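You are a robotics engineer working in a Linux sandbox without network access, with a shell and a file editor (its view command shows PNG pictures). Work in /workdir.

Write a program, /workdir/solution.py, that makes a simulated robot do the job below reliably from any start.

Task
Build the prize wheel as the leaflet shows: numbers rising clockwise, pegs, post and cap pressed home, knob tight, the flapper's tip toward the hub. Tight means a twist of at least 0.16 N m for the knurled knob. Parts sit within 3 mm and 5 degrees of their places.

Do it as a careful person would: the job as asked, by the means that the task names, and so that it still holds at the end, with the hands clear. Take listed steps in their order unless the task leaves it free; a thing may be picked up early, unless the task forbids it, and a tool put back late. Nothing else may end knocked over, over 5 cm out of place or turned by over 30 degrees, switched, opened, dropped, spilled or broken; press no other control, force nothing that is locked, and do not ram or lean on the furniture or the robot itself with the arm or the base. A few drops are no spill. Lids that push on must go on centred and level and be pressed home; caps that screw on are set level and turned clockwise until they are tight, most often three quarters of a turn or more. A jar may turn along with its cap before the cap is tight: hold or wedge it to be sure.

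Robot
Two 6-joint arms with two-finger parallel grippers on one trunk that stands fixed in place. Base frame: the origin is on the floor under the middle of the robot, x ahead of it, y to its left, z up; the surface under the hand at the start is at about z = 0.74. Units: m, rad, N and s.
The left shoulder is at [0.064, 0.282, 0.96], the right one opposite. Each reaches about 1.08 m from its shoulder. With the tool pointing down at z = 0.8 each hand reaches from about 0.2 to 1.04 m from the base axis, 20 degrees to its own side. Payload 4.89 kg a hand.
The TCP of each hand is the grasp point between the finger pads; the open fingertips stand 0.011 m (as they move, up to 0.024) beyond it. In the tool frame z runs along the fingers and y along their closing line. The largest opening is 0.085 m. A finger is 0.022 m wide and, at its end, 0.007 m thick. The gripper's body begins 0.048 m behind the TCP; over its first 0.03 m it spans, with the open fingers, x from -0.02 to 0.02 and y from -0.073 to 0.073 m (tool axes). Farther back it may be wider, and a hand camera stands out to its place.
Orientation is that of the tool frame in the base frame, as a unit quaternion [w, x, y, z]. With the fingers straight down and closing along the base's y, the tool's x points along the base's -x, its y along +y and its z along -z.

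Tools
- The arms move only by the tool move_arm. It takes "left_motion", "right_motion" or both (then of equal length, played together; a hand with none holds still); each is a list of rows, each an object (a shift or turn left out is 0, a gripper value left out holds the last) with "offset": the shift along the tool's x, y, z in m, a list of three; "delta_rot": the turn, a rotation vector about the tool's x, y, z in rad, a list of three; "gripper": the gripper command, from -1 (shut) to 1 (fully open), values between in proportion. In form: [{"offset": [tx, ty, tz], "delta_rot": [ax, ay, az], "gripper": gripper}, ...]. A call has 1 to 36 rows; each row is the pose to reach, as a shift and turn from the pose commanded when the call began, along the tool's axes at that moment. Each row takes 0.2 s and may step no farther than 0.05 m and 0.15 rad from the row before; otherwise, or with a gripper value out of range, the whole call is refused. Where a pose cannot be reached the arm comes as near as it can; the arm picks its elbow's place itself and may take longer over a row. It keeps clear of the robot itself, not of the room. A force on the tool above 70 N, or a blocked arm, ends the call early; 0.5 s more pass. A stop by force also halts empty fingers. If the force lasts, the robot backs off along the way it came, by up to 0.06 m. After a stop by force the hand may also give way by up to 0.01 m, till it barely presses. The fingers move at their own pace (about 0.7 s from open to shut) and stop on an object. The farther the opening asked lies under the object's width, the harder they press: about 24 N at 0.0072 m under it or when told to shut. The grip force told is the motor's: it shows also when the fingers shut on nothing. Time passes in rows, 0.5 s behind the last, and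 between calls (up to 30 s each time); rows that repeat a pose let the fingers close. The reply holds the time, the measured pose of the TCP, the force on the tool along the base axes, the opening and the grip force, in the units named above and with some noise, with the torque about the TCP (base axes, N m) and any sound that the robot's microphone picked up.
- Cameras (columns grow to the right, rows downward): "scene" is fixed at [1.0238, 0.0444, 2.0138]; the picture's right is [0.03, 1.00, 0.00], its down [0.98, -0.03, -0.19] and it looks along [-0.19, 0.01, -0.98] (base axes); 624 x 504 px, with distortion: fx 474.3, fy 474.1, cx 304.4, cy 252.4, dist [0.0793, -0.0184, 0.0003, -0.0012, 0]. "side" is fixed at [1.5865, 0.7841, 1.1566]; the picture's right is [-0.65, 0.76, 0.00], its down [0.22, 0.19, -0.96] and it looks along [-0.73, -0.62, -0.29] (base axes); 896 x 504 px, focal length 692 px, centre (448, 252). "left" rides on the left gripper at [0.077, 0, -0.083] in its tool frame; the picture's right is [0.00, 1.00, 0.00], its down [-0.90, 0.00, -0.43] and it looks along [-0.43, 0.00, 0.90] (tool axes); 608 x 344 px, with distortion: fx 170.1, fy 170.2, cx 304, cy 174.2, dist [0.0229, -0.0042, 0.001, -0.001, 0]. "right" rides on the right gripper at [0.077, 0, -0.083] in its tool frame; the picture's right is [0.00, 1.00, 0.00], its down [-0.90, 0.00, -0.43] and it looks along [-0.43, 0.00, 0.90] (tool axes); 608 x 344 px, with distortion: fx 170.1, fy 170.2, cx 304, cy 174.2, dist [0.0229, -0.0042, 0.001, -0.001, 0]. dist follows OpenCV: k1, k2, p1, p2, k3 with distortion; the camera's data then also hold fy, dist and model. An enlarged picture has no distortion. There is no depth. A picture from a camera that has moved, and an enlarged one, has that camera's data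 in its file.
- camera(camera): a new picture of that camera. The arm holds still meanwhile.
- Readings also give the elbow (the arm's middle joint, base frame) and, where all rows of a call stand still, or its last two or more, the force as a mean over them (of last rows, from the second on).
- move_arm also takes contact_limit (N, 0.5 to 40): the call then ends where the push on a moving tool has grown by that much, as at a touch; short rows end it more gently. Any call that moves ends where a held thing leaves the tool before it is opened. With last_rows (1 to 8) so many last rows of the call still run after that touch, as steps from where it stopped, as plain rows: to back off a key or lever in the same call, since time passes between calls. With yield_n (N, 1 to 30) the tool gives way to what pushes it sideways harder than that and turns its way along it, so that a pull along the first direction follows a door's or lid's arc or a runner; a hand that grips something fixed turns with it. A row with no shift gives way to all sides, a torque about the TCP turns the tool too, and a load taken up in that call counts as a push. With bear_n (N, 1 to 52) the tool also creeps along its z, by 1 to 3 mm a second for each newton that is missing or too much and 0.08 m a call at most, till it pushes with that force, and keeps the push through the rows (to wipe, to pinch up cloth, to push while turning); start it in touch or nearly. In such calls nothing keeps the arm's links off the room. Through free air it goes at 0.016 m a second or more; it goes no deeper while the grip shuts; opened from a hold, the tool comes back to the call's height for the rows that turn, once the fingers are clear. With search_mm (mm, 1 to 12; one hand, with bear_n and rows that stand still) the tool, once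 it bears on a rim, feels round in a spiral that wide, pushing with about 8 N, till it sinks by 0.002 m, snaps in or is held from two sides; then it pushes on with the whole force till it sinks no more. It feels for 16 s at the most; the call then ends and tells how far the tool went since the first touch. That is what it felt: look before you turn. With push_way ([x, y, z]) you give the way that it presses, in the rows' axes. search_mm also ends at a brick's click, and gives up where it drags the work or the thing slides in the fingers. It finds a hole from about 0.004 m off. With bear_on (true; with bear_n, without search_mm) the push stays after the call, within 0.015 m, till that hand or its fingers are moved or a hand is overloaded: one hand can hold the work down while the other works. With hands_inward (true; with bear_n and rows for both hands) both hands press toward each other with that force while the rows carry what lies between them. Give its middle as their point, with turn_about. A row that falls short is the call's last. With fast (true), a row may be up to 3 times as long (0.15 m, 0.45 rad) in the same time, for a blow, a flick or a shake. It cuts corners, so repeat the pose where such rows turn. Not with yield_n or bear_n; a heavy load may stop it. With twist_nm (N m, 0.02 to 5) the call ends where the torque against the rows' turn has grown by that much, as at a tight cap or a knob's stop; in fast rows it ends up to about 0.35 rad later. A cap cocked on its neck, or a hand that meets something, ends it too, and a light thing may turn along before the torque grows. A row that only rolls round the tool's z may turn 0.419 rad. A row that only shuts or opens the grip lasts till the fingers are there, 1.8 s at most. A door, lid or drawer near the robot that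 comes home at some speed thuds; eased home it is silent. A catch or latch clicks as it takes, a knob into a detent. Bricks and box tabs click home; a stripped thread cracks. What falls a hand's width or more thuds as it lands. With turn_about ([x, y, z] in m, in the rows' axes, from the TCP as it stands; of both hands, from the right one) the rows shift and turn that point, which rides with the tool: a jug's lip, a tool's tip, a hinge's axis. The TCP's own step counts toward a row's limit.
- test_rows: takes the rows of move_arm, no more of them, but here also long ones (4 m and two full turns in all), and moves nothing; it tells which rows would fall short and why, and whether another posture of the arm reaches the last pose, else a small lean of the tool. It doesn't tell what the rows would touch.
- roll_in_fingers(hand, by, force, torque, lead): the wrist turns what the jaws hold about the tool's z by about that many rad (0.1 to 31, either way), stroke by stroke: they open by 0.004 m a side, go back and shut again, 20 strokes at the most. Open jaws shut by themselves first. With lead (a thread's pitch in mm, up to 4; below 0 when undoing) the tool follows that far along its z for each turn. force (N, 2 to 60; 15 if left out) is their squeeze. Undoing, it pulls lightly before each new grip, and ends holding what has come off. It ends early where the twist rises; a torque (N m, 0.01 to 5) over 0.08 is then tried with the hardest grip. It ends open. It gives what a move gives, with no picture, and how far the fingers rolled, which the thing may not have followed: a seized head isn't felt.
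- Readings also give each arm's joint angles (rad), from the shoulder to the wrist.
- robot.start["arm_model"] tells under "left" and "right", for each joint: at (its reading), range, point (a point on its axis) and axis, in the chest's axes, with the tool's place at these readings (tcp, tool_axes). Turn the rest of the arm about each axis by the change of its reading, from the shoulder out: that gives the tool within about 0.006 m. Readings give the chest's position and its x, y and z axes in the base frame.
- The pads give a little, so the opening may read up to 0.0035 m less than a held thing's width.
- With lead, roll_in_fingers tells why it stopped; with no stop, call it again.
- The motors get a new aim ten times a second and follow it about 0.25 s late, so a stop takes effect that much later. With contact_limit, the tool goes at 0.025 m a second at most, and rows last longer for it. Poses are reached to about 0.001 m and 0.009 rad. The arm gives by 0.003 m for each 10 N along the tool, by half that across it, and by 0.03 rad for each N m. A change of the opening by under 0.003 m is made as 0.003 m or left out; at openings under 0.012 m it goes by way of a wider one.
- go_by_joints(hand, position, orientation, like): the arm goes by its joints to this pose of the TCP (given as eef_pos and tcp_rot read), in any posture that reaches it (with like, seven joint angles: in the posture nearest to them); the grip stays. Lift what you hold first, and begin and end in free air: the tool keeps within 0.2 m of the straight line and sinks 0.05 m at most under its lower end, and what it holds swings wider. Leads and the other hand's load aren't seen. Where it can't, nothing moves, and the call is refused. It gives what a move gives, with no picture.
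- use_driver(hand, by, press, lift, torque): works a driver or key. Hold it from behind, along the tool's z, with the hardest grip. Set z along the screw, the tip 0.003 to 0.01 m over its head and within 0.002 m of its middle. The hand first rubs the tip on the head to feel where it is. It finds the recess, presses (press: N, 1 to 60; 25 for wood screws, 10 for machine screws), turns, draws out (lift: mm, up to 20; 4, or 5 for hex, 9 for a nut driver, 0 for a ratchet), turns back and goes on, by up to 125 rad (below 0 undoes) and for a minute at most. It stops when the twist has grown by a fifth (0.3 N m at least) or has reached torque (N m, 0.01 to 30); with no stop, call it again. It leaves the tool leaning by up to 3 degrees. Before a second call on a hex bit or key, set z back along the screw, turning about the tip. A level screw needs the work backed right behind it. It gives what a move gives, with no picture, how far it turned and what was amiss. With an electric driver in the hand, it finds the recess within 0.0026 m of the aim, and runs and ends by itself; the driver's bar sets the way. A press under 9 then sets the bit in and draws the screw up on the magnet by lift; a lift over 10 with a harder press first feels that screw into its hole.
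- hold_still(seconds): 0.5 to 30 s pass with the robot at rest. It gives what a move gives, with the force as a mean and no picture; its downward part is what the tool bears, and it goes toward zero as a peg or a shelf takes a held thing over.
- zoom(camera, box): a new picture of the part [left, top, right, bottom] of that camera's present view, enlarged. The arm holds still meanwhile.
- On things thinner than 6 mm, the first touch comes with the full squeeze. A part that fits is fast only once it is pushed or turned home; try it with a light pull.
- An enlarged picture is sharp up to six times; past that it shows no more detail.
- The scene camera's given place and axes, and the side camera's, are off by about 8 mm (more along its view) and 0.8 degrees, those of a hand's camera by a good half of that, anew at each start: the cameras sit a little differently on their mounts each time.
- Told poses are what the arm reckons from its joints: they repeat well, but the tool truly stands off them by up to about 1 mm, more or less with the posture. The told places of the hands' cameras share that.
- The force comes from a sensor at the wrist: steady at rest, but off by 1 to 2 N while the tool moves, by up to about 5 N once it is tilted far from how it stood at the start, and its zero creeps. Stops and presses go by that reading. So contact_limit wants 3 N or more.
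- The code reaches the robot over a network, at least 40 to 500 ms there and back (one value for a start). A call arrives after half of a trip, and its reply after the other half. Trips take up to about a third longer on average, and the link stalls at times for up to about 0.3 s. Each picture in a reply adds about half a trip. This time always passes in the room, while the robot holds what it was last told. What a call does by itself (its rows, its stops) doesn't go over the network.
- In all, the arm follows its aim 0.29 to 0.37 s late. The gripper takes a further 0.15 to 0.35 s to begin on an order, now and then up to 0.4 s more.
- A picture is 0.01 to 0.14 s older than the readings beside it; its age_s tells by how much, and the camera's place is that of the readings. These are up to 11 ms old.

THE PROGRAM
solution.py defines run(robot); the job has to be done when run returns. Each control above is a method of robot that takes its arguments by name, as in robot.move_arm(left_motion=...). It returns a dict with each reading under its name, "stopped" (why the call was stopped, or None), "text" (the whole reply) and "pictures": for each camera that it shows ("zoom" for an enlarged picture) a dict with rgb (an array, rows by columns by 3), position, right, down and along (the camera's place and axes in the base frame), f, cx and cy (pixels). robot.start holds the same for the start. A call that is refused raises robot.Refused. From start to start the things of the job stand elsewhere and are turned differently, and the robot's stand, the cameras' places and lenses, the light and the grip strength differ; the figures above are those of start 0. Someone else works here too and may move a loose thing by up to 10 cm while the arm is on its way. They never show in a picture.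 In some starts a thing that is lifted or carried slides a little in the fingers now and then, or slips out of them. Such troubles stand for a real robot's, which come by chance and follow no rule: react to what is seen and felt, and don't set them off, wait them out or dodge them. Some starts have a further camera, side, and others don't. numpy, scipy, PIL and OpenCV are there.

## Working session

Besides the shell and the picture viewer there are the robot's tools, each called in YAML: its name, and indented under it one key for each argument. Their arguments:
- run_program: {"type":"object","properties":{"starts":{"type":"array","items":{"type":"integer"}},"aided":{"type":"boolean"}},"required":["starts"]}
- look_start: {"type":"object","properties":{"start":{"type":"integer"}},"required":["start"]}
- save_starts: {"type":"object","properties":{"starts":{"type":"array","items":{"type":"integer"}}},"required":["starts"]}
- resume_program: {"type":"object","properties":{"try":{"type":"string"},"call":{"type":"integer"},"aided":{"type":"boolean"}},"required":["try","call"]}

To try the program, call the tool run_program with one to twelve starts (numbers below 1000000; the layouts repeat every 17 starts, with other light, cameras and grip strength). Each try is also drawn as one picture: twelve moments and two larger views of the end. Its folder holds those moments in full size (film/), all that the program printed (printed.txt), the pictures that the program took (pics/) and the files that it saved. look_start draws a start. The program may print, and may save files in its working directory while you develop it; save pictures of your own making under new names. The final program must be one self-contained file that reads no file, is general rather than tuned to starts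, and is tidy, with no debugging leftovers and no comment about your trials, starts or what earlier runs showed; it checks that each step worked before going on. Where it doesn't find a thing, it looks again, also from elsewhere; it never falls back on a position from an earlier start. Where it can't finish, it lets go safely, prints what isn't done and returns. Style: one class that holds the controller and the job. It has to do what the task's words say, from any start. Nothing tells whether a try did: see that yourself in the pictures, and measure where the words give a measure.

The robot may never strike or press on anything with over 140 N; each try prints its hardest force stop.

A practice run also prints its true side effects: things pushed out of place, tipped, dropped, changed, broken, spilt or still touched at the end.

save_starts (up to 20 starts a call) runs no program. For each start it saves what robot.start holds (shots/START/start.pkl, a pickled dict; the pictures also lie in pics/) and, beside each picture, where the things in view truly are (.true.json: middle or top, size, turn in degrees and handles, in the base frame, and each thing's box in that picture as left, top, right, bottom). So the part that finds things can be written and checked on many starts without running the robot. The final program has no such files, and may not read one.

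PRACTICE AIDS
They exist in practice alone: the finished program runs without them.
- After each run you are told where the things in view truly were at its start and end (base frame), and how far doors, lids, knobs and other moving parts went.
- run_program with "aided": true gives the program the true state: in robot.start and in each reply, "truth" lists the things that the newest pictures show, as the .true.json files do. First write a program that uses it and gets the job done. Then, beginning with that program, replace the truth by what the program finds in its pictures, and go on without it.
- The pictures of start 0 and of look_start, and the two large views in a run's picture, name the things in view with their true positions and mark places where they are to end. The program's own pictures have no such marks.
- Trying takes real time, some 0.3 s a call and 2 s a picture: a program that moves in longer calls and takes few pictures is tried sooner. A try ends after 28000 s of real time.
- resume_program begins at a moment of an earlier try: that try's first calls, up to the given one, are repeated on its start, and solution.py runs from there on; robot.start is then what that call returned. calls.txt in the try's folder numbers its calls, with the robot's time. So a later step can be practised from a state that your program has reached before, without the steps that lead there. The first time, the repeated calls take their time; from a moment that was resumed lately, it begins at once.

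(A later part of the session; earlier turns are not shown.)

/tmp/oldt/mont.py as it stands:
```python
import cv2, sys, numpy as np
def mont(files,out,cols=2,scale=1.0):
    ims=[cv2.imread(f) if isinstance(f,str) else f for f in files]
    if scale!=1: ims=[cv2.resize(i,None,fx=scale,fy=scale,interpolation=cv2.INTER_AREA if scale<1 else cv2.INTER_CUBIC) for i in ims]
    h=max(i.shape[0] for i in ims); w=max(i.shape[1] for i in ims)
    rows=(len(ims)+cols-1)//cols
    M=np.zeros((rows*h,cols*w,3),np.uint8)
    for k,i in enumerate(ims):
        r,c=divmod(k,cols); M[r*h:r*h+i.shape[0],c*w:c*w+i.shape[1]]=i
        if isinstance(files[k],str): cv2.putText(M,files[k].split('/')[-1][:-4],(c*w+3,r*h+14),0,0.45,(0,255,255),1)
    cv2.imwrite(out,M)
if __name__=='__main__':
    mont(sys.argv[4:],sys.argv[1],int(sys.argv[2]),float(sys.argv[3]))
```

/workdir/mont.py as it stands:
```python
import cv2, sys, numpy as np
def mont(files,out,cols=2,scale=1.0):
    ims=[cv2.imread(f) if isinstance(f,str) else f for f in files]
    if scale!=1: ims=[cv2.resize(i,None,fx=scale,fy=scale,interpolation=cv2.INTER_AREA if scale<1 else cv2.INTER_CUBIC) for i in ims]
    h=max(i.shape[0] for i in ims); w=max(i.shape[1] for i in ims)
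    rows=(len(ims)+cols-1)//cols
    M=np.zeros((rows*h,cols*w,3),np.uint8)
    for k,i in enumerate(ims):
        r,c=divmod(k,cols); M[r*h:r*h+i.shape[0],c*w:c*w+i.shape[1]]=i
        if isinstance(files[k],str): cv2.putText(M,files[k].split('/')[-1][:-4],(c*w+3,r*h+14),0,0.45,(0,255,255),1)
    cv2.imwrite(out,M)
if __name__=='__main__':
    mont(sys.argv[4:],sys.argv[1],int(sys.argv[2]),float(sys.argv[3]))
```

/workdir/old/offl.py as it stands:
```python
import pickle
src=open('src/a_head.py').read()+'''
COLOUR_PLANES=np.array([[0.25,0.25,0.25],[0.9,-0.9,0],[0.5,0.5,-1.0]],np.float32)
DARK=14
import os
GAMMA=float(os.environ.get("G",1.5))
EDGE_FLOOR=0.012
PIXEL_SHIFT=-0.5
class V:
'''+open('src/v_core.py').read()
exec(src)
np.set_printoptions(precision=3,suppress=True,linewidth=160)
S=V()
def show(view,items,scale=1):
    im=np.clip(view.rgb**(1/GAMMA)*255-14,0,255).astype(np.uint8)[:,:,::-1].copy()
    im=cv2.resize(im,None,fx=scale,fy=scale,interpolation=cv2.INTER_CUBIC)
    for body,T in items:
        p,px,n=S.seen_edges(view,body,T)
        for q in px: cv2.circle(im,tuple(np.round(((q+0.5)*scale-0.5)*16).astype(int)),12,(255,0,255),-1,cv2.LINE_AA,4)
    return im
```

```bash
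cd /workdir && cat src/i_job.py
```

```text
    # ------------------------------------------------------------ handling

    def opening(self, hand, tool, width, solids):
        """The widest useful opening around a part for which the fingers have room."""
        for spare in np.array([20, 14, 10, 8]) * MM:
            if self.room(hand, tool[None], hand_spheres(width + spare), solids).min() > 2.5 * MM:
                return width + spare
        return width + 6 * MM

    @staticmethod
    def alike(name, T, like):
        """Of the poses that are all the same as T for a round part, the one nearest to like."""
        return T @ turn(z=heading(inverse(T) @ like)) if KINDS[name].turns == 1 or name in PEGS else T

    def lift(self, hand, height=HOVER):
        self.relax(hand)
        self.go(hand, shift(z=height) @ self.tool(hand), pace=0.5)

    def descend(self, hand, tool, width, name):
        """Brings the open fingers down around a thing."""
        over = max(s.corners[:, 2].max() for s in self.things[name].solids) - tool[2, 3] + fingertip(width)
        self.go(hand, shift(z=max(over, 10 * MM) + 6 * MM) @ tool, width)
        self.slide(hand, tool, contact_limit=6)
        self.note("at grasp", twist_between(tool, self.tool(hand)) / MM, self.force(hand))
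        if self.tool(hand)[2, 3] > tool[2, 3] + 2.5 * MM:
            raise Trouble(f"the fingers met something at the {name}")
        self.relax(hand)

    def take(self, move):
        """Looks at a part from above, grips it and lifts it. Returns False if it lies otherwise than planned."""
        hand, name, hold, sort = move.hand, move.name, move.hold, self.things[move.name].sort
        self.travel(hand, shift(z=HOVER + sort.rest[2, 3]) @ move.part @ hold.tool, hold.span + 20 * MM)
        self.measure(hand, name)
        part = self.alike(name, self.things[name].T, move.part)
        tool, solids = part @ hold.tool, self.solids([name])
        if norm(twist_between(move.part, part)[3:]) > 0.5 or np.isinf(self.effort(hand, tool[None], hold.span + 6 * MM, solids)):
            return False
        self.descend(hand, tool, self.opening(hand, tool, hold.span, solids), name)
        if hold.rough:  # the pads' corners have to be right down on the table
            self.slide(hand, shift(z=-4 * MM) @ tool, contact_limit=3)
            self.relax(hand)
        self.grip(hand, 0)
        self.note("grip", self.width(hand), hold.width, self.force(hand))
        if not hold.width - 4 * MM < self.width(hand) < hold.span + 2 * MM:
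            self.ghosts.append(part[:3, 3])
            raise Trouble(f"the fingers missed the {name}")
        grip = inverse(self.tool(hand)) @ tool @ inverse(hold.square)
        grip[1, 3] = inverse(hold.square)[1, 3]
        self.held = Record(hand=hand, name=name, grip=grip, width=hold.width, sort=sort, origin=part)
        if self.fitted("wheel"):
            self.draw_out(hand)
        self.lift(hand)
        return True

    def draw_out(self, hand):
        """Draws the held part out from under the wheel, if it reaches under its rim."""
        points = carry(self.tool(hand), self.load_spheres()[:, :3]) - self.things["wheel"].T[:3, 3]
        depth = KINDS["wheel"].radius + 3 * MM - norm(points[points[:, 2] < 0, :2]).min(initial=1)
        if depth > 0:
            self.lift(hand, 5 * MM)
            self.go(hand, shift(*1.2 * depth * unit(points.mean(0)[:2])) @ self.tool(hand), pace=0.5)

    def let_go(self):
        """Opens the fingers and lifts them off."""
        hand, name = self.held.hand, self.held.name
        self.relax(hand)
        self.held = None
        self.grip(hand, self.opening(hand, self.tool(hand), self.width(hand) + 1.5 * MM, self.solids([name])))
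        self.lift(hand)

    def height_over(self, place):
        return self.things[self.held.name].T[2, 3] - place[2, 3]

    def set_down(self, place):
        """Lays the held part on a free place of the table."""
        hand, name, planned = self.held.hand, self.held.name, place @ inverse(self.held.grip)
        self.travel(hand, shift(z=25 * MM) @ planned)
        self.slide(hand, shift(z=-6 * MM) @ planned, contact_limit=4)
        self.note("laid", name, self.height_over(place) / MM)
        self.let_go()
        self.set_thing(name, place)

    def lay_aside(self):
        """Lays the held part down wherever the hand can do so best. The post stands nowhere but in its rack."""
        hand, name, sort = self.held.hand, self.held.name, self.held.sort
        places = self.held.origin[None] if sort is KINDS["post"] else \
            np.vstack([shift(*spot, TABLE) @ spins(12) @ sort.rest for spot in self.free_spots(name)])
        costs = self.effort(hand, places @ inverse(self.held.grip), self.held.width + 8 * MM, self.solids([name]))
        self.set_down(places[costs.argmin()])

    def bear(self, hand, force, tools=None, **options):
        """Bears straight down with a force, in one place or along a way."""
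        self.move(hand, tools or [self.tool(hand)] * 6, bear_n=force, push_way=(-self.tool(hand)[2, :3]).tolist(), **options)

    def drag(self, move):
        """Pulls a part over the table with the shut fingertips."""
        hand, name, before = move.hand, move.name, self.middle(move.name)
        self.travel(hand, shift(z=HOVER) @ move.tool, OPEN / 2)
        self.measure(hand, name)
        tool = shift(*self.middle(name) - before) @ move.tool
        self.go(hand, shift(z=CLOSE) @ tool, 0)
        if not self.slide(hand, shift(z=-5 * MM) @ tool, contact_limit=4):
            raise Trouble(f"the fingertips missed the {name}")
        self.bear(hand, 4)
        self.bear(hand, 4, list(self.line(self.tool(hand), move.step @ self.tool(hand))[::2]))
        self.set_thing(name, move.step @ self.things[name].T)
        self.lift(hand)
        self.survey()

    def shove(self, move):
        """Pinches the leaflet's top edge and slides it over the table."""
        hand, before = move.hand, self.things["leaflet"].T
        self.travel(hand, move.tool @ shift(z=-HOVER), PINCH.span)
        try:
            if self.slide(hand, move.tool, contact_limit=4):
                raise Trouble("the fingers met something at the leaflet")
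            self.grip(hand, 0)
            self.note("pinched", self.width(hand), self.force(hand))
            if abs(self.width(hand) - PINCH.width) > 1.3 * MM:
                raise Trouble("the fingers missed the leaflet")
            if self.leaflet_place is None:
                self.leaflet_place = before
            if self.slide(hand, shift(*move.step) @ move.tool, contact_limit=8):
                raise Trouble("the leaflet doesn't slide freely")
        finally:
            if self.width(hand) < PINCH.span / 2:
                self.set_thing("leaflet", shift(*(self.tool(hand) - move.tool)[:2, 3]) @ before)
            self.relax(hand)
            self.grip(hand, PINCH.span)
            self.go(hand, self.tool(hand) @ shift(z=-HOVER), pace=0.5)
        self.survey()

    def goal_for(self, place, planned):
        """The tool's pose that brings the held part to a place, near to the planned pose of the tool."""
        return self.alike(self.held.name, place, planned @ self.held.grip) @ inverse(self.held.grip)

    def rocked(self, name, place):
        """A peg's place as it leans when the wheel rocks under the push on its rim."""
        if name not in PEGS:
            return place
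        axis = np.cross(UP, unit((place - self.things["wheel"].T)[:3, 3]))
        return nudged(place @ shift(z=10 * MM), np.r_[0, 0, 0, axis * 2 * DEG]) @ shift(z=-10 * MM)

    def lower(self, way, place):
        """Lowers the held part till it meets something. Returns whether it has gone into the place.
        A peg's depth only tells that under a steady push, which takes up the wheel's rocking."""
        hand, name = self.held.hand, self.held.name
        self.follow(hand, way, contact_limit=5)
        self.note("down", name, self.height_over(place) / MM, self.force(hand), twist_between(way[-1], self.tool(hand)) / MM)
        if name in PEGS and self.height_over(place) > FITTINGS[name].within:
            self.bear(hand, 7, [self.tool(hand)] * 10)
            self.note("borne", name, self.height_over(place) / MM, self.force(hand))
        return -6.5 * MM < self.height_over(place) < FITTINGS[name].within

    def insert(self, place, planned, search):
        """Brings the held part into a place, with a last look at it just before it can meet a rim.
        Returns whether it went in."""
        hand, name, fitting = self.held.hand, self.held.name, FITTINGS[self.held.name]
        self.slide(hand, shift(z=fitting.entry + 8 * MM) @ self.goal_for(place, planned), contact_limit=5)
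        self.measure_load()
        goal = self.goal_for(place, planned)
        if not self.possible(hand, goal, self.held.width, self.solids([name])):
            raise Trouble(f"the {name} has slid too far in the fingers")
        over, end = shift(z=fitting.entry + 5 * MM) @ goal, shift(z=fitting.lowest) @ goal
        if self.lower([*self.line(self.tool(hand), over), *self.line(over, end)], place):
            return True
        if not search or self.height_over(place) < 0:
            return False
        self.bear(hand, 8, search_mm=4)
        self.note("searched", name, self.height_over(place) / MM, self.force(hand), twist_between(goal, self.tool(hand)) / MM)
        self.relax(hand)
        return self.lower(self.line(self.tool(hand), shift(z=min(fitting.lowest - self.height_over(place), 0)) @ self.tool(hand)), place)

    def fit(self, move):
        """Brings the held part into its seat, lets it go and checks it there."""
        hand, name, host = move.hand, move.name, SEATS[move.name][0]
        eye = (move.seat @ move.hold.tool @ self.mount[hand])[2, 3] - move.seat[2, 3]
        above = shift(z=max(FITTINGS[name].entry + 30 * MM, 75 * MM - eye))
        self.focus = name
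        self.home.discard(name)
        for attempt in range(3):
            self.travel(hand, above @ self.things[host].T @ move.seat @ move.hold.tool)
            self.measure_seat(hand, name)
            place = self.things[host].T @ move.seat
            if self.insert(self.rocked(name, place), place @ move.hold.tool, attempt > 0):
                self.let_go()
                seat = self.alike(name, move.seat, np.eye(4))
                self.set_thing(name, self.things[host].T @ seat, seat)
                self.inspect(hand, name)
                return
            self.lift(hand, above[2, 3] - self.height_over(place))
        raise Trouble(f"the {name} doesn't go into its seat")

    def handiest(self, name, tools, width, angles=(0,)):
        """Of the tool's poses in a fitted thing's frame, the one that serves best while the thing, or the
        wheel that carries it, turns by the angles. Returns the effort, the hand and the pose."""
        T = self.things[name].T
        axle = self.things["wheel"].T if name in PEGS else T
        ways = np.array([axle @ turn(z=angle) @ inverse(axle) @ T for angle in angles])[:, None] @ tools
        options = []
        for hand in HANDS:
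            joints = self.joints_for(hand, ways)
            costs = self.effort(hand, ways.reshape(-1, 4, 4), width, self.solids([name, *PEGS])).reshape(len(ways), -1).max(0)
            costs += 0.1 * np.abs(joints[0] - self.joints_for(hand, self.tool(hand))).sum(1)
            costs[(np.abs(np.diff(joints[..., 5], axis=0)) > 1).any(0)] = np.inf
            options.append((costs.min(), hand, tools[costs.argmin()]))
        return min(options, key=lambda option: option[0])

    def reach_for(self, name, tools, width, angles=(0,)):
        """Brings the handier hand over a fitted thing. Returns it and its best pose in the thing's frame."""
        cost, hand, tool = self.handiest(name, tools, width, angles)
        if np.isinf(cost):
            raise Trouble(f"no hand can get at the {name}")
        above = shift(z=40 * MM) @ self.things[name].T @ tool
        self.travel(hand, above, width)
        self.inspect(hand, name)
        self.travel(hand, above, width)
        return hand, tool

    def spin(self, name, angle):
        """Turns the wheel on its axle or the flapper on its pin."""
        handle = HANDLES[name if name == "flapper" else "peg" if self.fitted("cover") else "hub"]
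        shares, width = np.linspace(0, 1, int(abs(angle) / (8 * DEG)) + 2), handle.width + 8 * MM
        goal = self.things[name].T @ turn(z=angle)
        hand, tool = self.reach_for(name, handle.tools, width, angle * shares)
        start = self.things[name].T
        angle += wrap(heading(inverse(start) @ goal) - angle)
        self.descend(hand, start @ tool, width, name)
        self.grip(hand, handle.width - 3 * MM)
        self.follow(hand, [start @ turn(z=angle * share) @ tool for share in shares], pace=0.7)
        self.note("turned", self.force(hand), self.reading[hand + "_ft_torque"])
        self.grip(hand, width)
        self.move_thing(name, start @ turn(z=angle))
        self.lift(hand)
        self.inspect(hand, name)

    def tighten(self):
        """Screws the knob down till it is tight."""
        handle = HANDLES["knob"]
        hand, tool = self.reach_for("knob", handle.tools, handle.width + 8 * MM, span(0.9, 0.45))
        tool = self.things["knob"].T @ tool
        self.slide(hand, shift(z=28 * MM) @ tool)
        for _ in range(6):
            joints = np.linspace(self.joints_for(hand, self.tool(hand)), self.joints_for(hand, tool), 30)
            self.follow(hand, self.arm_at(hand, joints)[0], contact_limit=6)
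            reply = self.call("roll_in_fingers", hand=hand, by=17, lead=THREAD_LEAD, torque=TIGHT, force=30)
            self.note("rolled", twist_between(tool, self.tool(hand)) / MM, self.force(hand))
            if "rose to the torque" in str(reply["stopped"]):
                self.lift(hand)
                return
        raise Trouble("the knob doesn't get tight")

    def press(self, hand, name, tool, pushes):
        """Sets the shut fingertips on a part and pushes ever harder. It is home once it snaps, or if it ends
        low enough under them. Returns whether it was so before they let up."""
        self.focus = name
        self.go(hand, shift(z=14 * MM) @ tool)
        if not self.slide(hand, shift(z=-10 * MM) @ tool, contact_limit=5):
            self.forget(name)
            raise Trouble(f"the fingertips missed the {name}")
        self.note("touched", name, twist_between(tool, self.tool(hand)) / MM, self.force(hand))
        for force, reach in pushes:
            self.move(hand, [shift(*self.force(hand) * GIVE * (1, 1, 0)) @ self.tool(hand)])
            strokes = [shift(*reach * at) @ self.tool(hand) for at in WIGGLE if reach]
            self.bear(hand, force, [self.tool(hand)] * 3 + strokes + [self.tool(hand)] * 3)
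            self.note("pressed", name, force, name in self.home, twist_between(tool, self.tool(hand)) / MM, self.force(hand))
            if name in self.home:
                break
        if self.tool(hand)[2, 3] - tool[2, 3] < FITTINGS[name].home:
            self.home.add(name)
        in_time = name in self.home
        self.lift(hand, 40 * MM)
        return in_time

    def secure(self, name):
        """Presses or screws a part home."""
        tops = ROUND @ shift(z=KINDS[name].corners[:, 2].max()) @ DOWN @ shift(z=-fingertip(0))
        if name == "knob":
            self.tighten()
        elif name in PEGS and self.handiest(name, tops, 0)[0] > 2 * TURN_COST:
            angles = np.array([-90, -60, -30, 30, 60, 90]) * DEG
            self.spin("wheel", min(angles, key=lambda angle: self.handiest(name, tops, 0, [angle])[0] + 0.1 * abs(angle)))
        hand, tool = self.reach_for(name, tops, 0)
        tool = self.things[name].T @ tool
        if not self.press(hand, name, tool, [(6, 0)] if name == "knob" else PUSHES) and name in self.home:
            self.press(hand, name, tool, PUSHES[1:])
        self.inspect(hand, name)
        if name not in self.home:
            raise Trouble(f"the {name} doesn't go home")

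    # ------------------------------------------------------------ the job

    def decide(self, names):
        """The next move for one of some alike parts. Those that seem out of reach get a closer look."""
        seen = [name for name in names if name in self.things]
        if not seen:
            raise Trouble(f"the {names[0]} isn't to be seen")
        move = self.choose(seen)
        for name in seen:
            hand = (not move or move.name == "leaflet") and self.look_down(self.middle(name), 0.12)
            if hand:
                self.measure(hand, name)
                move = self.choose(seen)
        if not move:
            raise Trouble(f"no hand can take the {seen[0]}")
        return move

    def carry_out(self, move):
        self.note("plan", move)
        if move.name == "leaflet":
            self.shove(move)
        elif hasattr(move, "step"):
            self.drag(move)
        elif getattr(move, "turn", 0):
            self.spin("wheel", move.turn)
        elif not self.take(move):
            return
        elif hasattr(move, "place"):
            self.set_down(move.place)
        else:
            self.fit(move)

    def turn_due(self, name):
        """How far the wheel has to turn for its blue segment to face the post, or the flapper for its tip
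        to face the hub."""
        T, goal = (self.things[SEGMENTS[4]].T, 0) if name == "wheel" else (self.things[name].T, np.pi)
        return wrap(goal - heading(inverse(self.things["base"].T) @ T))

    def flapper_askew(self):
        return self.fitted("flapper") and bool(abs(self.turn_due("flapper")) > 2.5 * DEG)

    def undone(self):
        return [name for name in sum(STEPS, []) if not self.fitted(name) or not (FITTINGS[name].home is None or name in self.home)]

    def due(self):
        """The parts that the leaflet's first open step still asks for."""
        return next(filter(None, ([name for name in names if name in self.undone()] for names in STEPS)), [])

    def next_move(self):
        """Does the next thing of the leaflet's first open step, but first clears the work of fallen parts
        and sees that the leaflet gets back."""
        if self.table is None:
            self.get_bearings()
        perched = list(filter(self.perched, SEATS))
        if self.due() == ["cover"] and not perched:
            self.review(SEGMENTS)
        due, errand = self.due(), self.decide(perched) if perched else self.leaflet_aside() and self.plan_return()
        loose = [name for name in due if not self.fitted(name)]
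        if errand:
            self.carry_out(errand)
        elif self.flapper_askew():
            self.spin("flapper", self.turn_due("flapper"))
        elif loose in (["cover"], ["flapper"]) and abs(self.turn_due("wheel")) > 5 * DEG:
            self.spin("wheel", np.clip(self.turn_due("wheel"), -120 * DEG, 120 * DEG))
        elif loose:
            self.carry_out(self.decide(loose))
        elif due:
            self.secure(due[0])
        else:
            raise Trouble("the leaflet can't be put back")
        if due and not self.due():
            self.review(["flapper"])

    def left_to_do(self):
        return self.undone() + ["aiming the flapper"] * self.flapper_askew() + ["putting the leaflet back"] * self.leaflet_aside()

    def clear_hands(self):
        """Gets the hands empty and away from all things."""
        for hand in HANDS:
            if self.tool(hand)[2, 3] < TABLE + 0.14:
                if not self.held and self.reading[hand + "_finger_force"] > 2:
                    self.grip(hand, self.width(hand) + 8 * MM)
                self.relax(hand)
                self.go(hand, self.arm_at(hand, self.column(hand, self.tool(hand), TABLE + 0.15))[0], pace=0.5)
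        if self.held:
            self.lay_aside()
        self.park()

    def build(self):
        """Works through the leaflet. After a setback it clears the hands and takes stock."""
        self.rise()
        troubled, moves, fewest = False, 0, np.inf
        while self.left_to_do() and self.doubt < MOST_SETBACKS and moves < MOST_MOVES:
            try:
                if troubled:
                    self.clear_hands()
                    if self.table is not None:
                        self.survey()
                troubled, moves = False, moves + 1
                self.checkpoint()
                self.next_move()
            except Trouble as trouble:
                print(f"Setback: {trouble}.")
                troubled, self.doubt = True, self.doubt + 1
            left = len(self.undone()) + sum(not self.fitted(name) for name in SEATS)
            if left < fewest:
                self.doubt, self.ghosts, moves, fewest = 0, [], 0, left
        try:
            self.clear_hands()
        except Trouble as trouble:
            print(f"The hands aren't clear: {trouble}.")
        print(f"Not done: {', '.join(self.left_to_do())}." if self.left_to_do() else "The prize wheel is built.")


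def run(robot):
    WheelBuilder(robot).build()
```

```bash
cd /workdir && cat pr.sh && cat x_drop.py && cat src/z_dev.py && for s in 174 171; do echo == $s; ./pr.sh 049_start$s 150 'TEST|atop|Setback|locate|plan|inspect' | tail -45; done
```

```text
#!/bin/bash
# ./pr.sh RUNDIRPREFIX [width] [regex]
cat runs/$1*/printed.txt | grep -v '^ *$' | grep -v 'stop: stopped in row .* hand): the force on the tool changed' | grep -v '^    \|^  File\|^== checkpoint' | grep -E "${3:-.}" | cut -c1-${2:-200}


MOST_SETBACKS = 5
MODE = "@MODE@"


class Dev(Dev):
    planned = None

    def targets(self, name):
        rng, base = self.rng, self.things["base"].T[:2, 3]
        for _ in range(40):
            if name == "wheel":
                yield base + polar(rng.uniform(0.135, 0.22), np.arctan2(*(self.held.origin[:2, 3] - base)[::-1]) + rng.uniform(-1, 1))
            elif MODE == "A" and name != "bearing":
                other = rng.choice([n for n in self.loose() + ["rack"] if n not in (name, "post")])
                yield self.middle(other)[:2] + polar(rng.uniform(0.5, 1.0) * (KINDS[name].radius * 0.6 + min(KINDS[other].radius, 0.05) * 0.6), rng.uniform(0, 7))
            else:
                yield base + polar((0.08 if name == "bearing" else 0.1) * np.sqrt(rng.uniform(0.05, 1)), rng.uniform(0, 7))

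    def fit(self, move):
        if self.planned is None:
            self.rng = rng = np.random.default_rng(int(abs(self.lens["scene"].told[:3, 3]).sum() * 1e6))
            if MODE == "A":
                self.planned = ["bearing", "wheel", "segment 1", "segment 2"]
            else:
                self.planned = [rng.choice(["wheel", "wheel", "bearing", "segment 1"]), rng.choice(SEGMENTS[1:]), *rng.choice(PEGS, 2, replace=False), *rng.choice(["cover", "knob", "post", "flapper", "cap"], 3, replace=False)]
            self.planned = [str(n) for n in self.planned]
            print("TESTPLAN", self.planned)
        name, hand = move.name, move.hand
        if name in self.planned:
            self.planned.remove(name)
            low = min(s.corners[:, 2].min() for s in self.things[name].solids)
            for spot in self.targets(name):
                height = TABLE + (0.06 if MODE == "A" and name in SEGMENTS else 0.1)
                goal = shift(*spot - self.middle(name)[:2], height - low) @ self.tool(hand)
                if self.effort(hand, goal[None], self.held.width + 20 * MM, self.solids([name]))[0] < 5:
                    self.travel(hand, goal)
                    print("TESTDROP", name, (spot - self.things["base"].T[:2, 3]) / MM, spot / MM)
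                    width, self.held = self.held.width, None
                    self.grip(hand, width + 8 * MM)
                    self.forget(name)
                    raise Trouble(f"the {name} was dropped for a test")
        super().fit(move)

    def note(self, *args):
        super().note(*args)
        if args[0] == "find" and self.atop and args[3] + args[2] / 2 > 1.2:
            super().note("atop", *args[1:])

    def chart(self, views, atop):
        self.atop = atop
        return super().chart(views, atop)


# ======== development hooks (not part of the final program)
import base64, pickle, time, traceback, zlib
np.set_printoptions(precision=2, suppress=True, linewidth=200)
STATE = None
STOP = None


class Dev(WheelBuilder):
    calls = 0
    shots = 0
    truth = {}

    def call(self, control, **arguments):
        self.calls += 1
        reply = super().call(control, **arguments)
        if reply.get("stopped"):
            print("   stop:", str(reply["stopped"])[:110])
        if reply.get("heard"):
            print("[%d] heard" % self.calls, reply["heard"], self.focus)
        if reply.get("truth"):
            self.truth = reply["truth"]
        return reply

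    def rise(self):
        if not STATE:
            super().rise()

    def note(self, *args):
        out, T = [], None
        for a in args:
            if isinstance(a, np.ndarray) and a.shape == (4, 4):
                T = a
                out.append("(%.1f %.1f %.1f h%.1f t%.1f)" % (*(a[:3, 3] * 1000 - (0, 0, 740)), heading(a) / DEG, np.arccos(min(a[2, 2], 1)) / DEG))
            elif isinstance(a, Record) and hasattr(a, "rgb"):
                im = np.clip(np.maximum(a.rgb, 0) ** (1 / GAMMA) * 255 - 14, 0, 255).astype(np.uint8)[:, :, ::-1].copy()
                for p in self.seen_edges(a, KINDS[args[1]].body, T)[1]:
                    cv2.circle(im, (int(p[0] * 16), int(p[1] * 16)), 10, (255, 0, 255), -1, cv2.LINE_AA, 4)
                self.shots += 1
                tag = "v%03d_%s_%s" % (self.shots, args[0], args[1].replace(" ", ""))
                cv2.imwrite(tag + ".jpg", im)
                keep = {**vars(a), "rgb": a.rgb.astype(np.float16)}
                pickle.dump((keep, args[1], T, {n: (t.T, t.seat) for n, t in self.things.items()}, self.held and vars(self.held), {h: self.tool(h) for h in HANDS}), open(tag + ".pkl", "wb"))
                out.append("v%03d" % self.shots)
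            elif isinstance(a, Record) and hasattr(a, "lane"):
                out.append("%s %s SHOVE %s cost %.1f" % (a.name, a.hand, a.step[:2], a.cost))
            elif isinstance(a, Record) and hasattr(a, "step"):
                out.append("%s %s DRAG %s cost %.1f" % (a.name, a.hand, a.step[:2, 3], a.cost))
            elif isinstance(a, Record):
                out.append("%s %s %s tilt %d w%.0f cost %.1f turn %d %s" % (a.name, a.hand, "rough" * a.hold.rough, round(a.hold.tilt / DEG), a.hold.width / MM, a.cost, round(getattr(a, "turn", 0) / DEG), a.place[:2, 3] if hasattr(a, "place") else ""))
            elif isinstance(a, float):
                out.append("%.4g" % a)
            elif isinstance(a, np.ndarray) and args[0] in ('calibrate', 'adjust') and a.shape == (3,):
                out.append(str(a * 1000))
            else:
                out.append(str(a))
        if args[0] != "find":
            print("[%d %.0fs]" % (self.calls, self.reading["time"]), *out)

    def checkpoint(self):
        keep = {k: v for k, v in vars(self).items() if k not in ("robot", "lens")}
        keep["reading"] = {k: v for k, v in self.reading.items() if k != "pictures"}
        keep["things"] = {n: (t.T, t.seat) for n, t in self.things.items()}
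        keep["lens"] = {c: Record(**{**vars(v), "rgb": None}) for c, v in self.lens.items()}
        pickle.dump(keep, open("state%04d.pkl" % self.calls, "wb"))
        print("== checkpoint", self.calls, "real %.0f" % (time.time() - BEGAN))
        if STOP and self.fitted(STOP):
            raise KeyboardInterrupt


def run(robot):
    global BEGAN
    BEGAN = time.time()
    if STATE:
        job = Dev.__new__(Dev)
        job.leaflet_place = None
        vars(job).update(pickle.loads(zlib.decompress(base64.b64decode(STATE))))
        job.robot, things, job.things = robot, job.things, {}
        for name, (T, seat) in things.items():
            job.set_thing(name, T, seat)
        job.reading.update(robot.start)
    else:
        job = Dev(robot)
    try:
        job.build()
    except KeyboardInterrupt:
        pass
    except Exception:
        print(traceback.format_exc()[-700:])
    print("real %.0f s, %d calls" % (time.time() - BEGAN, job.calls))
    print("\n" * 1900)
== 174
[97 175s] locate leaflet 0.9989 (561.4 -121.9 0.1 h0.2 t61.0) v010
[107 175s] plan wheel right  tilt -12 w38 cost 0.3 turn 0 
[109 192s] locate wheel 0.9269 (941.0 -280.7 6.5 h-7.3 t3.8) v011
[130 228s] locate wheel 0.9531 (790.8 -140.8 31.8 h91.9 t0.0) v014
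[130 228s] plan segment 1 left  tilt -35 w53 cost 0.8 turn 0 
[133 238s] locate segment 1 0.9374 (999.7 21.9 -0.2 h56.5 t0.0) v015
[139 247s] locate wheel 0.907 (790.6 -139.2 31.6 h91.9 t0.0) v016
[145 254s] locate wheel 0.8488 (790.5 -139.3 31.3 h91.5 t0.0) v018
[146 254s] inspect segment 1 0.9229 (826.5 -75.4 43.0 h62.9 t0.0) v019 [ 0.35 -1.1  -0.33  0.    0.   24.43]
[146 254s] plan segment 2 left  tilt -35 w53 cost 1.3 turn 0 
[148 258s] locate segment 2 0.9688 (733.0 332.3 -0.5 h-0.2 t0.0) v020
[155 270s] locate wheel 0.9086 (790.6 -139.2 31.4 h91.6 t0.0) v021
[161 278s] locate wheel 0.9099 (790.4 -139.1 31.3 h91.5 t0.0) v023
[162 278s] inspect segment 2 0.7951 (864.2 -136.7 43.1 h1.2 t0.0) v024 [ 0.84  0.48 -0.18  0.    0.   -5.18]
[162 278s] plan segment 3 left  tilt -12 w53 cost 1.4 turn -60 
[165 288s] locate wheel 0.9108 (790.3 -140.8 31.6 h91.6 t0.0) v025
[172 300s] locate wheel 0.9713 (790.4 -141.0 31.6 h39.0 t0.0) v026
[172 300s] plan segment 3 left  tilt -24 w53 cost 0.5 turn 0 
[175 308s] locate segment 3 0.9688 (986.4 363.0 -0.4 h-79.1 t0.0) v027
TESTDROP segment 3 [-33.51 -14.6 ] [ 756.97 -154.9 ]
Setback: the segment 3 was dropped for a test.
[186 329s] locate leaflet 0.9985 (561.3 -122.0 0.1 h0.2 t61.0) v028
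[263 389s] locate wheel 0.9209 (790.2 -140.7 31.8 h39.0 t0.0) v029
[264 389s] inspect segment 3 0.692 (763.9 -212.8 44.1 h-110.0 t0.0) v030 [ 3.7   1.36  0.25  0.    0.   17.35]
[264 389s] plan segment 3 right  tilt 0 w53 cost 2.9 turn 0 [ 0.6  -0.62]
[267 398s] locate segment 3 0.7347 (771.0 -214.9 51.0 h-109.1 t10.6) v031
Setback: the fingers missed the segment 3.
[276 414s] locate leaflet 0.9984 (561.4 -121.9 0.1 h0.2 t61.0) v032
[353 478s] locate wheel 0.8608 (790.3 -140.7 31.7 h39.0 t0.0) v033
[354 478s] inspect segment 3 0.6954 (766.9 -212.1 43.6 h-107.1 t0.0) v034 [ 2.05  3.67 -0.01  0.    0.   67.94]
[354 478s] plan segment 3 right  tilt 0 w53 cost 2.8 turn 0 [ 0.56 -0.56]
[356 482s] locate segment 3 0.5971 (767.0 -213.4 44.2 h-104.5 t0.0) v035
Setback: the fingers missed the segment 3.
[364 495s] locate leaflet 0.9986 (561.5 -121.9 0.2 h0.2 t61.0) v036
[441 560s] locate wheel 0.9119 (790.3 -140.9 31.6 h39.0 t0.0) v037
[442 560s] inspect segment 3 0.7149 (764.1 -212.9 43.8 h-109.9 t0.0) v038 [ 3.58  1.37  0.17  0.    0.   19.16]
[442 560s] plan segment 3 right  tilt 24 w53 cost 3.1 turn 0 [ 0.6  -0.62]
[444 565s] locate segment 3 0.7479 (764.5 -212.9 43.9 h-108.4 t0.0) v039
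Setback: the fingers missed the segment 3.
[453 579s] locate leaflet 0.9986 (561.4 -121.8 0.2 h0.2 t61.0) v040
[530 644s] locate wheel 0.8404 (790.2 -140.7 31.6 h39.0 t0.0) v041
[531 644s] inspect segment 3 0.6837 (758.3 -211.3 43.5 h-110.4 t0.0) v042 [ 4.3  -4.58 -0.08  0.    0.    9.11]
[531 644s] plan segment 3 right  tilt 0 w53 cost 2.9 turn 0 [ 0.68 -0.64]
[534 654s] locate segment 3 0.7393 (770.1 -214.7 49.7 h-109.2 t9.7) v043
Setback: the fingers missed the segment 3.
== 171
[157 232s] locate peg 6 0.9744 (634.9 -201.2 5.0 h-87.3 t90.0) v026
[164 246s] locate wheel 0.9494 (610.6 -9.0 31.7 h-64.5 t0.0) v027
[169 251s] locate wheel 0.9509 (610.3 -8.6 31.9 h-64.5 t0.0) v029
[175 258s] locate wheel 0.9052 (610.5 -8.4 31.9 h-64.0 t0.0) v031
[176 258s] inspect segment 3 0.9512 (605.4 -81.5 43.5 h-94.2 t0.0) v032 [ 0.3   0.04 -0.41  0.    0.   -4.57]
[176 258s] plan segment 4 left  tilt 0 w53 cost 0.1 turn 0 
[180 271s] locate segment 4 0.9992 (531.2 -267.0 0.1 h166.0 t0.0) v033
[186 280s] locate wheel 0.9331 (610.4 -10.7 32.1 h-64.4 t0.0) v034
[192 286s] locate wheel 0.955 (610.6 -10.3 32.1 h-64.2 t0.0) v036
[193 286s] inspect segment 4 1 (544.8 -42.2 44.3 h-154.6 t0.0) v037 [ 0.1   0.03  0.25  0.    0.   -7.28]
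[193 286s] plan segment 5 right  tilt 0 w53 cost 0.1 turn 0 
[196 294s] locate segment 5 0.9868 (767.9 -435.2 -0.1 h97.6 t0.0) v038
TESTDROP segment 5 [-31.24 -42.78] [579.12 -52.73]
Setback: the segment 5 was dropped for a test.
[206 310s] locate leaflet 0.9997 (837.9 -29.1 0.1 h-179.9 t61.0) v039
[282 345s] locate wheel 0.984 (611.2 -8.2 31.8 h-63.8 t0.0) v040
[283 345s] inspect segment 5 0.8342 (551.3 33.1 43.6 h145.8 t0.0) v041 [-0.22 -0.96 -0.14  0.    0.   -6.55]
[283 345s] plan segment 6 left  tilt 0 w53 cost 0.5 turn 0 
[286 355s] locate segment 6 0.9802 (385.8 -13.5 -0.2 h12.7 t0.0) v042
Setback: the segment 6 slipped out of the fingers.
[294 368s] locate leaflet 0.9995 (837.9 -29.1 0.1 h-179.9 t61.0) v043
[304 368s] plan segment 6 left  tilt 0 w53 cost 0.1 turn 0 
[306 380s] locate segment 6 0.9605 (382.7 -15.5 -0.2 h6.1 t0.0) v044
[312 390s] locate wheel 0.9102 (609.8 -10.6 31.9 h-4.2 t0.0) v045
Setback: the wheel has turned by itself.
[320 403s] locate leaflet 0.9997 (837.9 -29.1 0.1 h-179.9 t61.0) v046
[330 403s] plan segment 6 left  tilt 0 w53 cost 0.4 turn 0 
[332 416s] locate segment 6 0.9551 (633.1 402.6 0.0 h119.3 t0.0) v047
[338 426s] locate wheel 0.9391 (610.2 -10.8 32.0 h-64.1 t0.0) v048
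Setback: the wheel has turned by itself.
[346 438s] locate leaflet 0.9996 (837.9 -29.1 0.1 h-179.9 t61.0) v049
[356 438s] plan segment 6 left  tilt 0 w53 cost 0.3 turn 0 
[358 451s] locate segment 6 0.9679 (612.2 241.9 0.0 h120.0 t0.0) v050
[364 460s] locate wheel 0.9285 (610.1 -10.5 31.9 h-4.2 t0.0) v051
Setback: the wheel has turned by itself.
[374 477s] locate leaflet 0.9997 (837.9 -29.1 0.1 h-179.9 t61.0) v052
[384 477s] plan segment 6 right  tilt 24 w53 cost 0.9 turn 0 
[386 490s] locate segment 6 1 (334.2 -53.2 -0.3 h-29.4 t0.0) v053
[393 505s] locate wheel 0.9612 (611.0 -8.6 31.8 h-63.8 t0.0) v054
Setback: the wheel has turned by itself.
[402 522s] locate leaflet 0.9996 (837.9 -29.1 0.1 h-179.9 t61.0) v055
[412 522s] plan segment 6 left  tilt -12 w53 cost 0.9 turn 0 
[415 538s] locate segment 6 0.9295 (291.9 0.8 -0.3 h-60.4 t0.0) v056
[422 552s] locate wheel 0.8978 (609.6 -10.3 31.8 h-4.1 t0.0) v057
Setback: the wheel has turned by itself.
```

```bash
cd /workdir && cat offl.py; cat /tmp/t8.py; ls runs/049_start174 | head -50
```

```text
import pickle,time,sys,glob
from mont import mont
exec(''.join(open(f).read() for f in sorted(glob.glob('/workdir/src/[a-y]_*.py'))))
class V(WheelBuilder):
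    def __init__(self): self.things={}; self.leaflet_place=None; self.home=set(); self.notes=[]; self.held=None; self.doubt=0; self.table=None; self.chance=np.random.default_rng(0)
    def note(self,*a): self.notes.append(a)
np.set_printoptions(precision=3,suppress=True,linewidth=160)
def to8(im): return np.clip(np.maximum(im,0)**(1/GAMMA)*255-14,0,255).astype(np.uint8)[:,:,::-1].copy()
def replay(f):
    keep,name,T,things,held,tools=pickle.load(open(f,'rb'))
    v=Record(**keep); v.rgb=v.rgb.astype(np.float32)
    S=V()
    for n,(t,seat) in things.items(): S.set_thing(n,t,seat)
    S.held=held and Record(**held); S.tools=tools
    return S,v,name,T
def draw(S,v,body,T,im=None,col=(255,0,255)):
    if im is None: im=to8(v.rgb)
    for p in S.seen_edges(v,body,T)[1]: cv2.circle(im,(int(p[0]*16),int(p[1]*16)),10,col,-1,cv2.LINE_AA,4)
    return im
def state(f):
    S=V(); d=pickle.load(open(f,'rb')); things=d.pop('things'); vars(S).update(d)
    for n,(T,seat) in things.items(): S.set_thing(n,T,seat)
    return S
def put(S,hand,T):
    S.reading[hand+'_eef_pos']=T[:3,3]; S.reading[hand+'_tcp_rot']=np.roll(Rotation.from_matrix(T[:3,:3]).as_quat(),1)
import json,os
def overviews(run):
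    """[(camera, [pictures])] of each overview that a run took"""
    fs=sorted(glob.glob(f'runs/{run}/pics/*.json'),key=lambda f:int(os.path.basename(f).split('_')[0])); out=[]
    for k,f in enumerate(fs):
        n,c=os.path.basename(f)[:-5].split('_')
        if int(n)>0 and c!='zoom': out.append((c,fs[k:k+10]))
    return out
def views_of(S,cam,fs):
    vs=[]
    for f in fs:
        d=json.load(open(f)); d['rgb']=cv2.imread(f[:-5]+'.png')[:,:,::-1]
        v=S.view_of(d); v.pose=v.told@S.trim[cam]
        if cam=='scene': v.arms=[x for h in HANDS for x in placed(HAND,PARKED[h])]
        else: v.arms=placed(fingers(OPEN),v.told@inverse(S.mount[cam]))
        vs.append(v)
    return vs
def chart_image(S,chart,z=2):
    im=np.clip(np.exp(chart.tones@np.linalg.inv(TONE_PLANES).T)*150,0,255).astype(np.uint8)[:,:,::-1].copy()
    im=cv2.resize(im,None,fx=z,fy=z,interpolation=cv2.INTER_CUBIC); eye=chart.views[0].pose[:3,3]
    for n,th in S.things.items():
        p,_=outline_of(KINDS[n].body,carry(inverse(th.T),eye)); p=carry(th.T,p); r=p-eye
        q=(eye[:2]+r[:,:2]*(eye[2]-CHART_LEVEL)/-r[:,2:]-CHART_CORNER)/CELL*z+0.5
        for a in q[::2]: cv2.circle(im,(int(a[1]*16),int(a[0]*16)),10,(255,0,255),-1,cv2.LINE_AA,4)
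    return im
import sys; sys.path.insert(0,'/workdir')
from offl import *
def show(T): return "(%.1f %.1f %.1f h%.1f t%.1f)" % (*(T[:3, 3] * 1000 - (0, 0, 740)), heading(T) / DEG, np.arccos(min(T[2, 2], 1)) / DEG)
for s,tr in (('175',(.761,-.146)),('177',(.759,-.098)),('172',(.760,-.156))):
    run='048_start'+s; S=state(sorted(glob.glob(f'runs/{run}/state*.pkl'))[2]); S.forget('bearing')
    cam,fs=[o for o in overviews(run) if o[0]=='scene'][2]; vs=views_of(S,cam,fs)
    for atop in (False,True):
        S.notes=[]; ch=S.chart_things(vs,['bearing'],atop=atop)
        for n in S.notes: print(s,atop,'%.2f %.2f'%n[2:4],show(n[4]))
        S.forget('bearing')
    im=chart_image(S,ch,4); im=np.uint8(255*(im/255)**0.6)
    c=np.int32((np.array(tr)-CHART_CORNER)/CELL*4); k=c//4
    print(ch.tones[k[0]-6:k[0]+7:6,k[1]+6].round(2),ch.tones[k[0]+25,k[1]+5].round(2))
    cv2.imwrite(f'/tmp/p{s}.png',im[c[0]-200:c[0]+200,c[1]-200:c[1]+200])
calls.txt
film
film.png
pics
printed.txt
solution.py
state0001.pkl
state0059.pkl
state0070.pkl
state0081.pkl
state0107.pkl
state0130.pkl
state0146.pkl
state0162.pkl
state0172.pkl
state0264.pkl
state0354.pkl
state0442.pkl
state0531.pkl
v001_locate_bearing.jpg
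v001_locate_bearing.pkl
v002_locate_base.jpg
v002_locate_base.pkl
v003_load_bearing.jpg
v003_load_bearing.pkl
v004_locate_base.jpg
v004_locate_base.pkl
v005_inspect_bearing.jpg
v005_inspect_bearing.pkl
v006_locate_peg5.jpg
v006_locate_peg5.pkl
v007_locate_peg6.jpg
v007_locate_peg6.pkl
v008_locate_rack.jpg
v008_locate_rack.pkl
v009_locate_wheel.jpg
v009_locate_wheel.pkl
v010_locate_leaflet.jpg
v010_locate_leaflet.pkl
v011_locate_wheel.jpg
v011_locate_wheel.pkl
v012_load_wheel.jpg
v012_load_wheel.pkl
v013_load_wheel.jpg
v013_load_wheel.pkl
v014_locate_wheel.jpg
v014_locate_wheel.pkl
v015_locate_segment1.jpg
v015_locate_segment1.pkl
v016_locate_wheel.jpg
```

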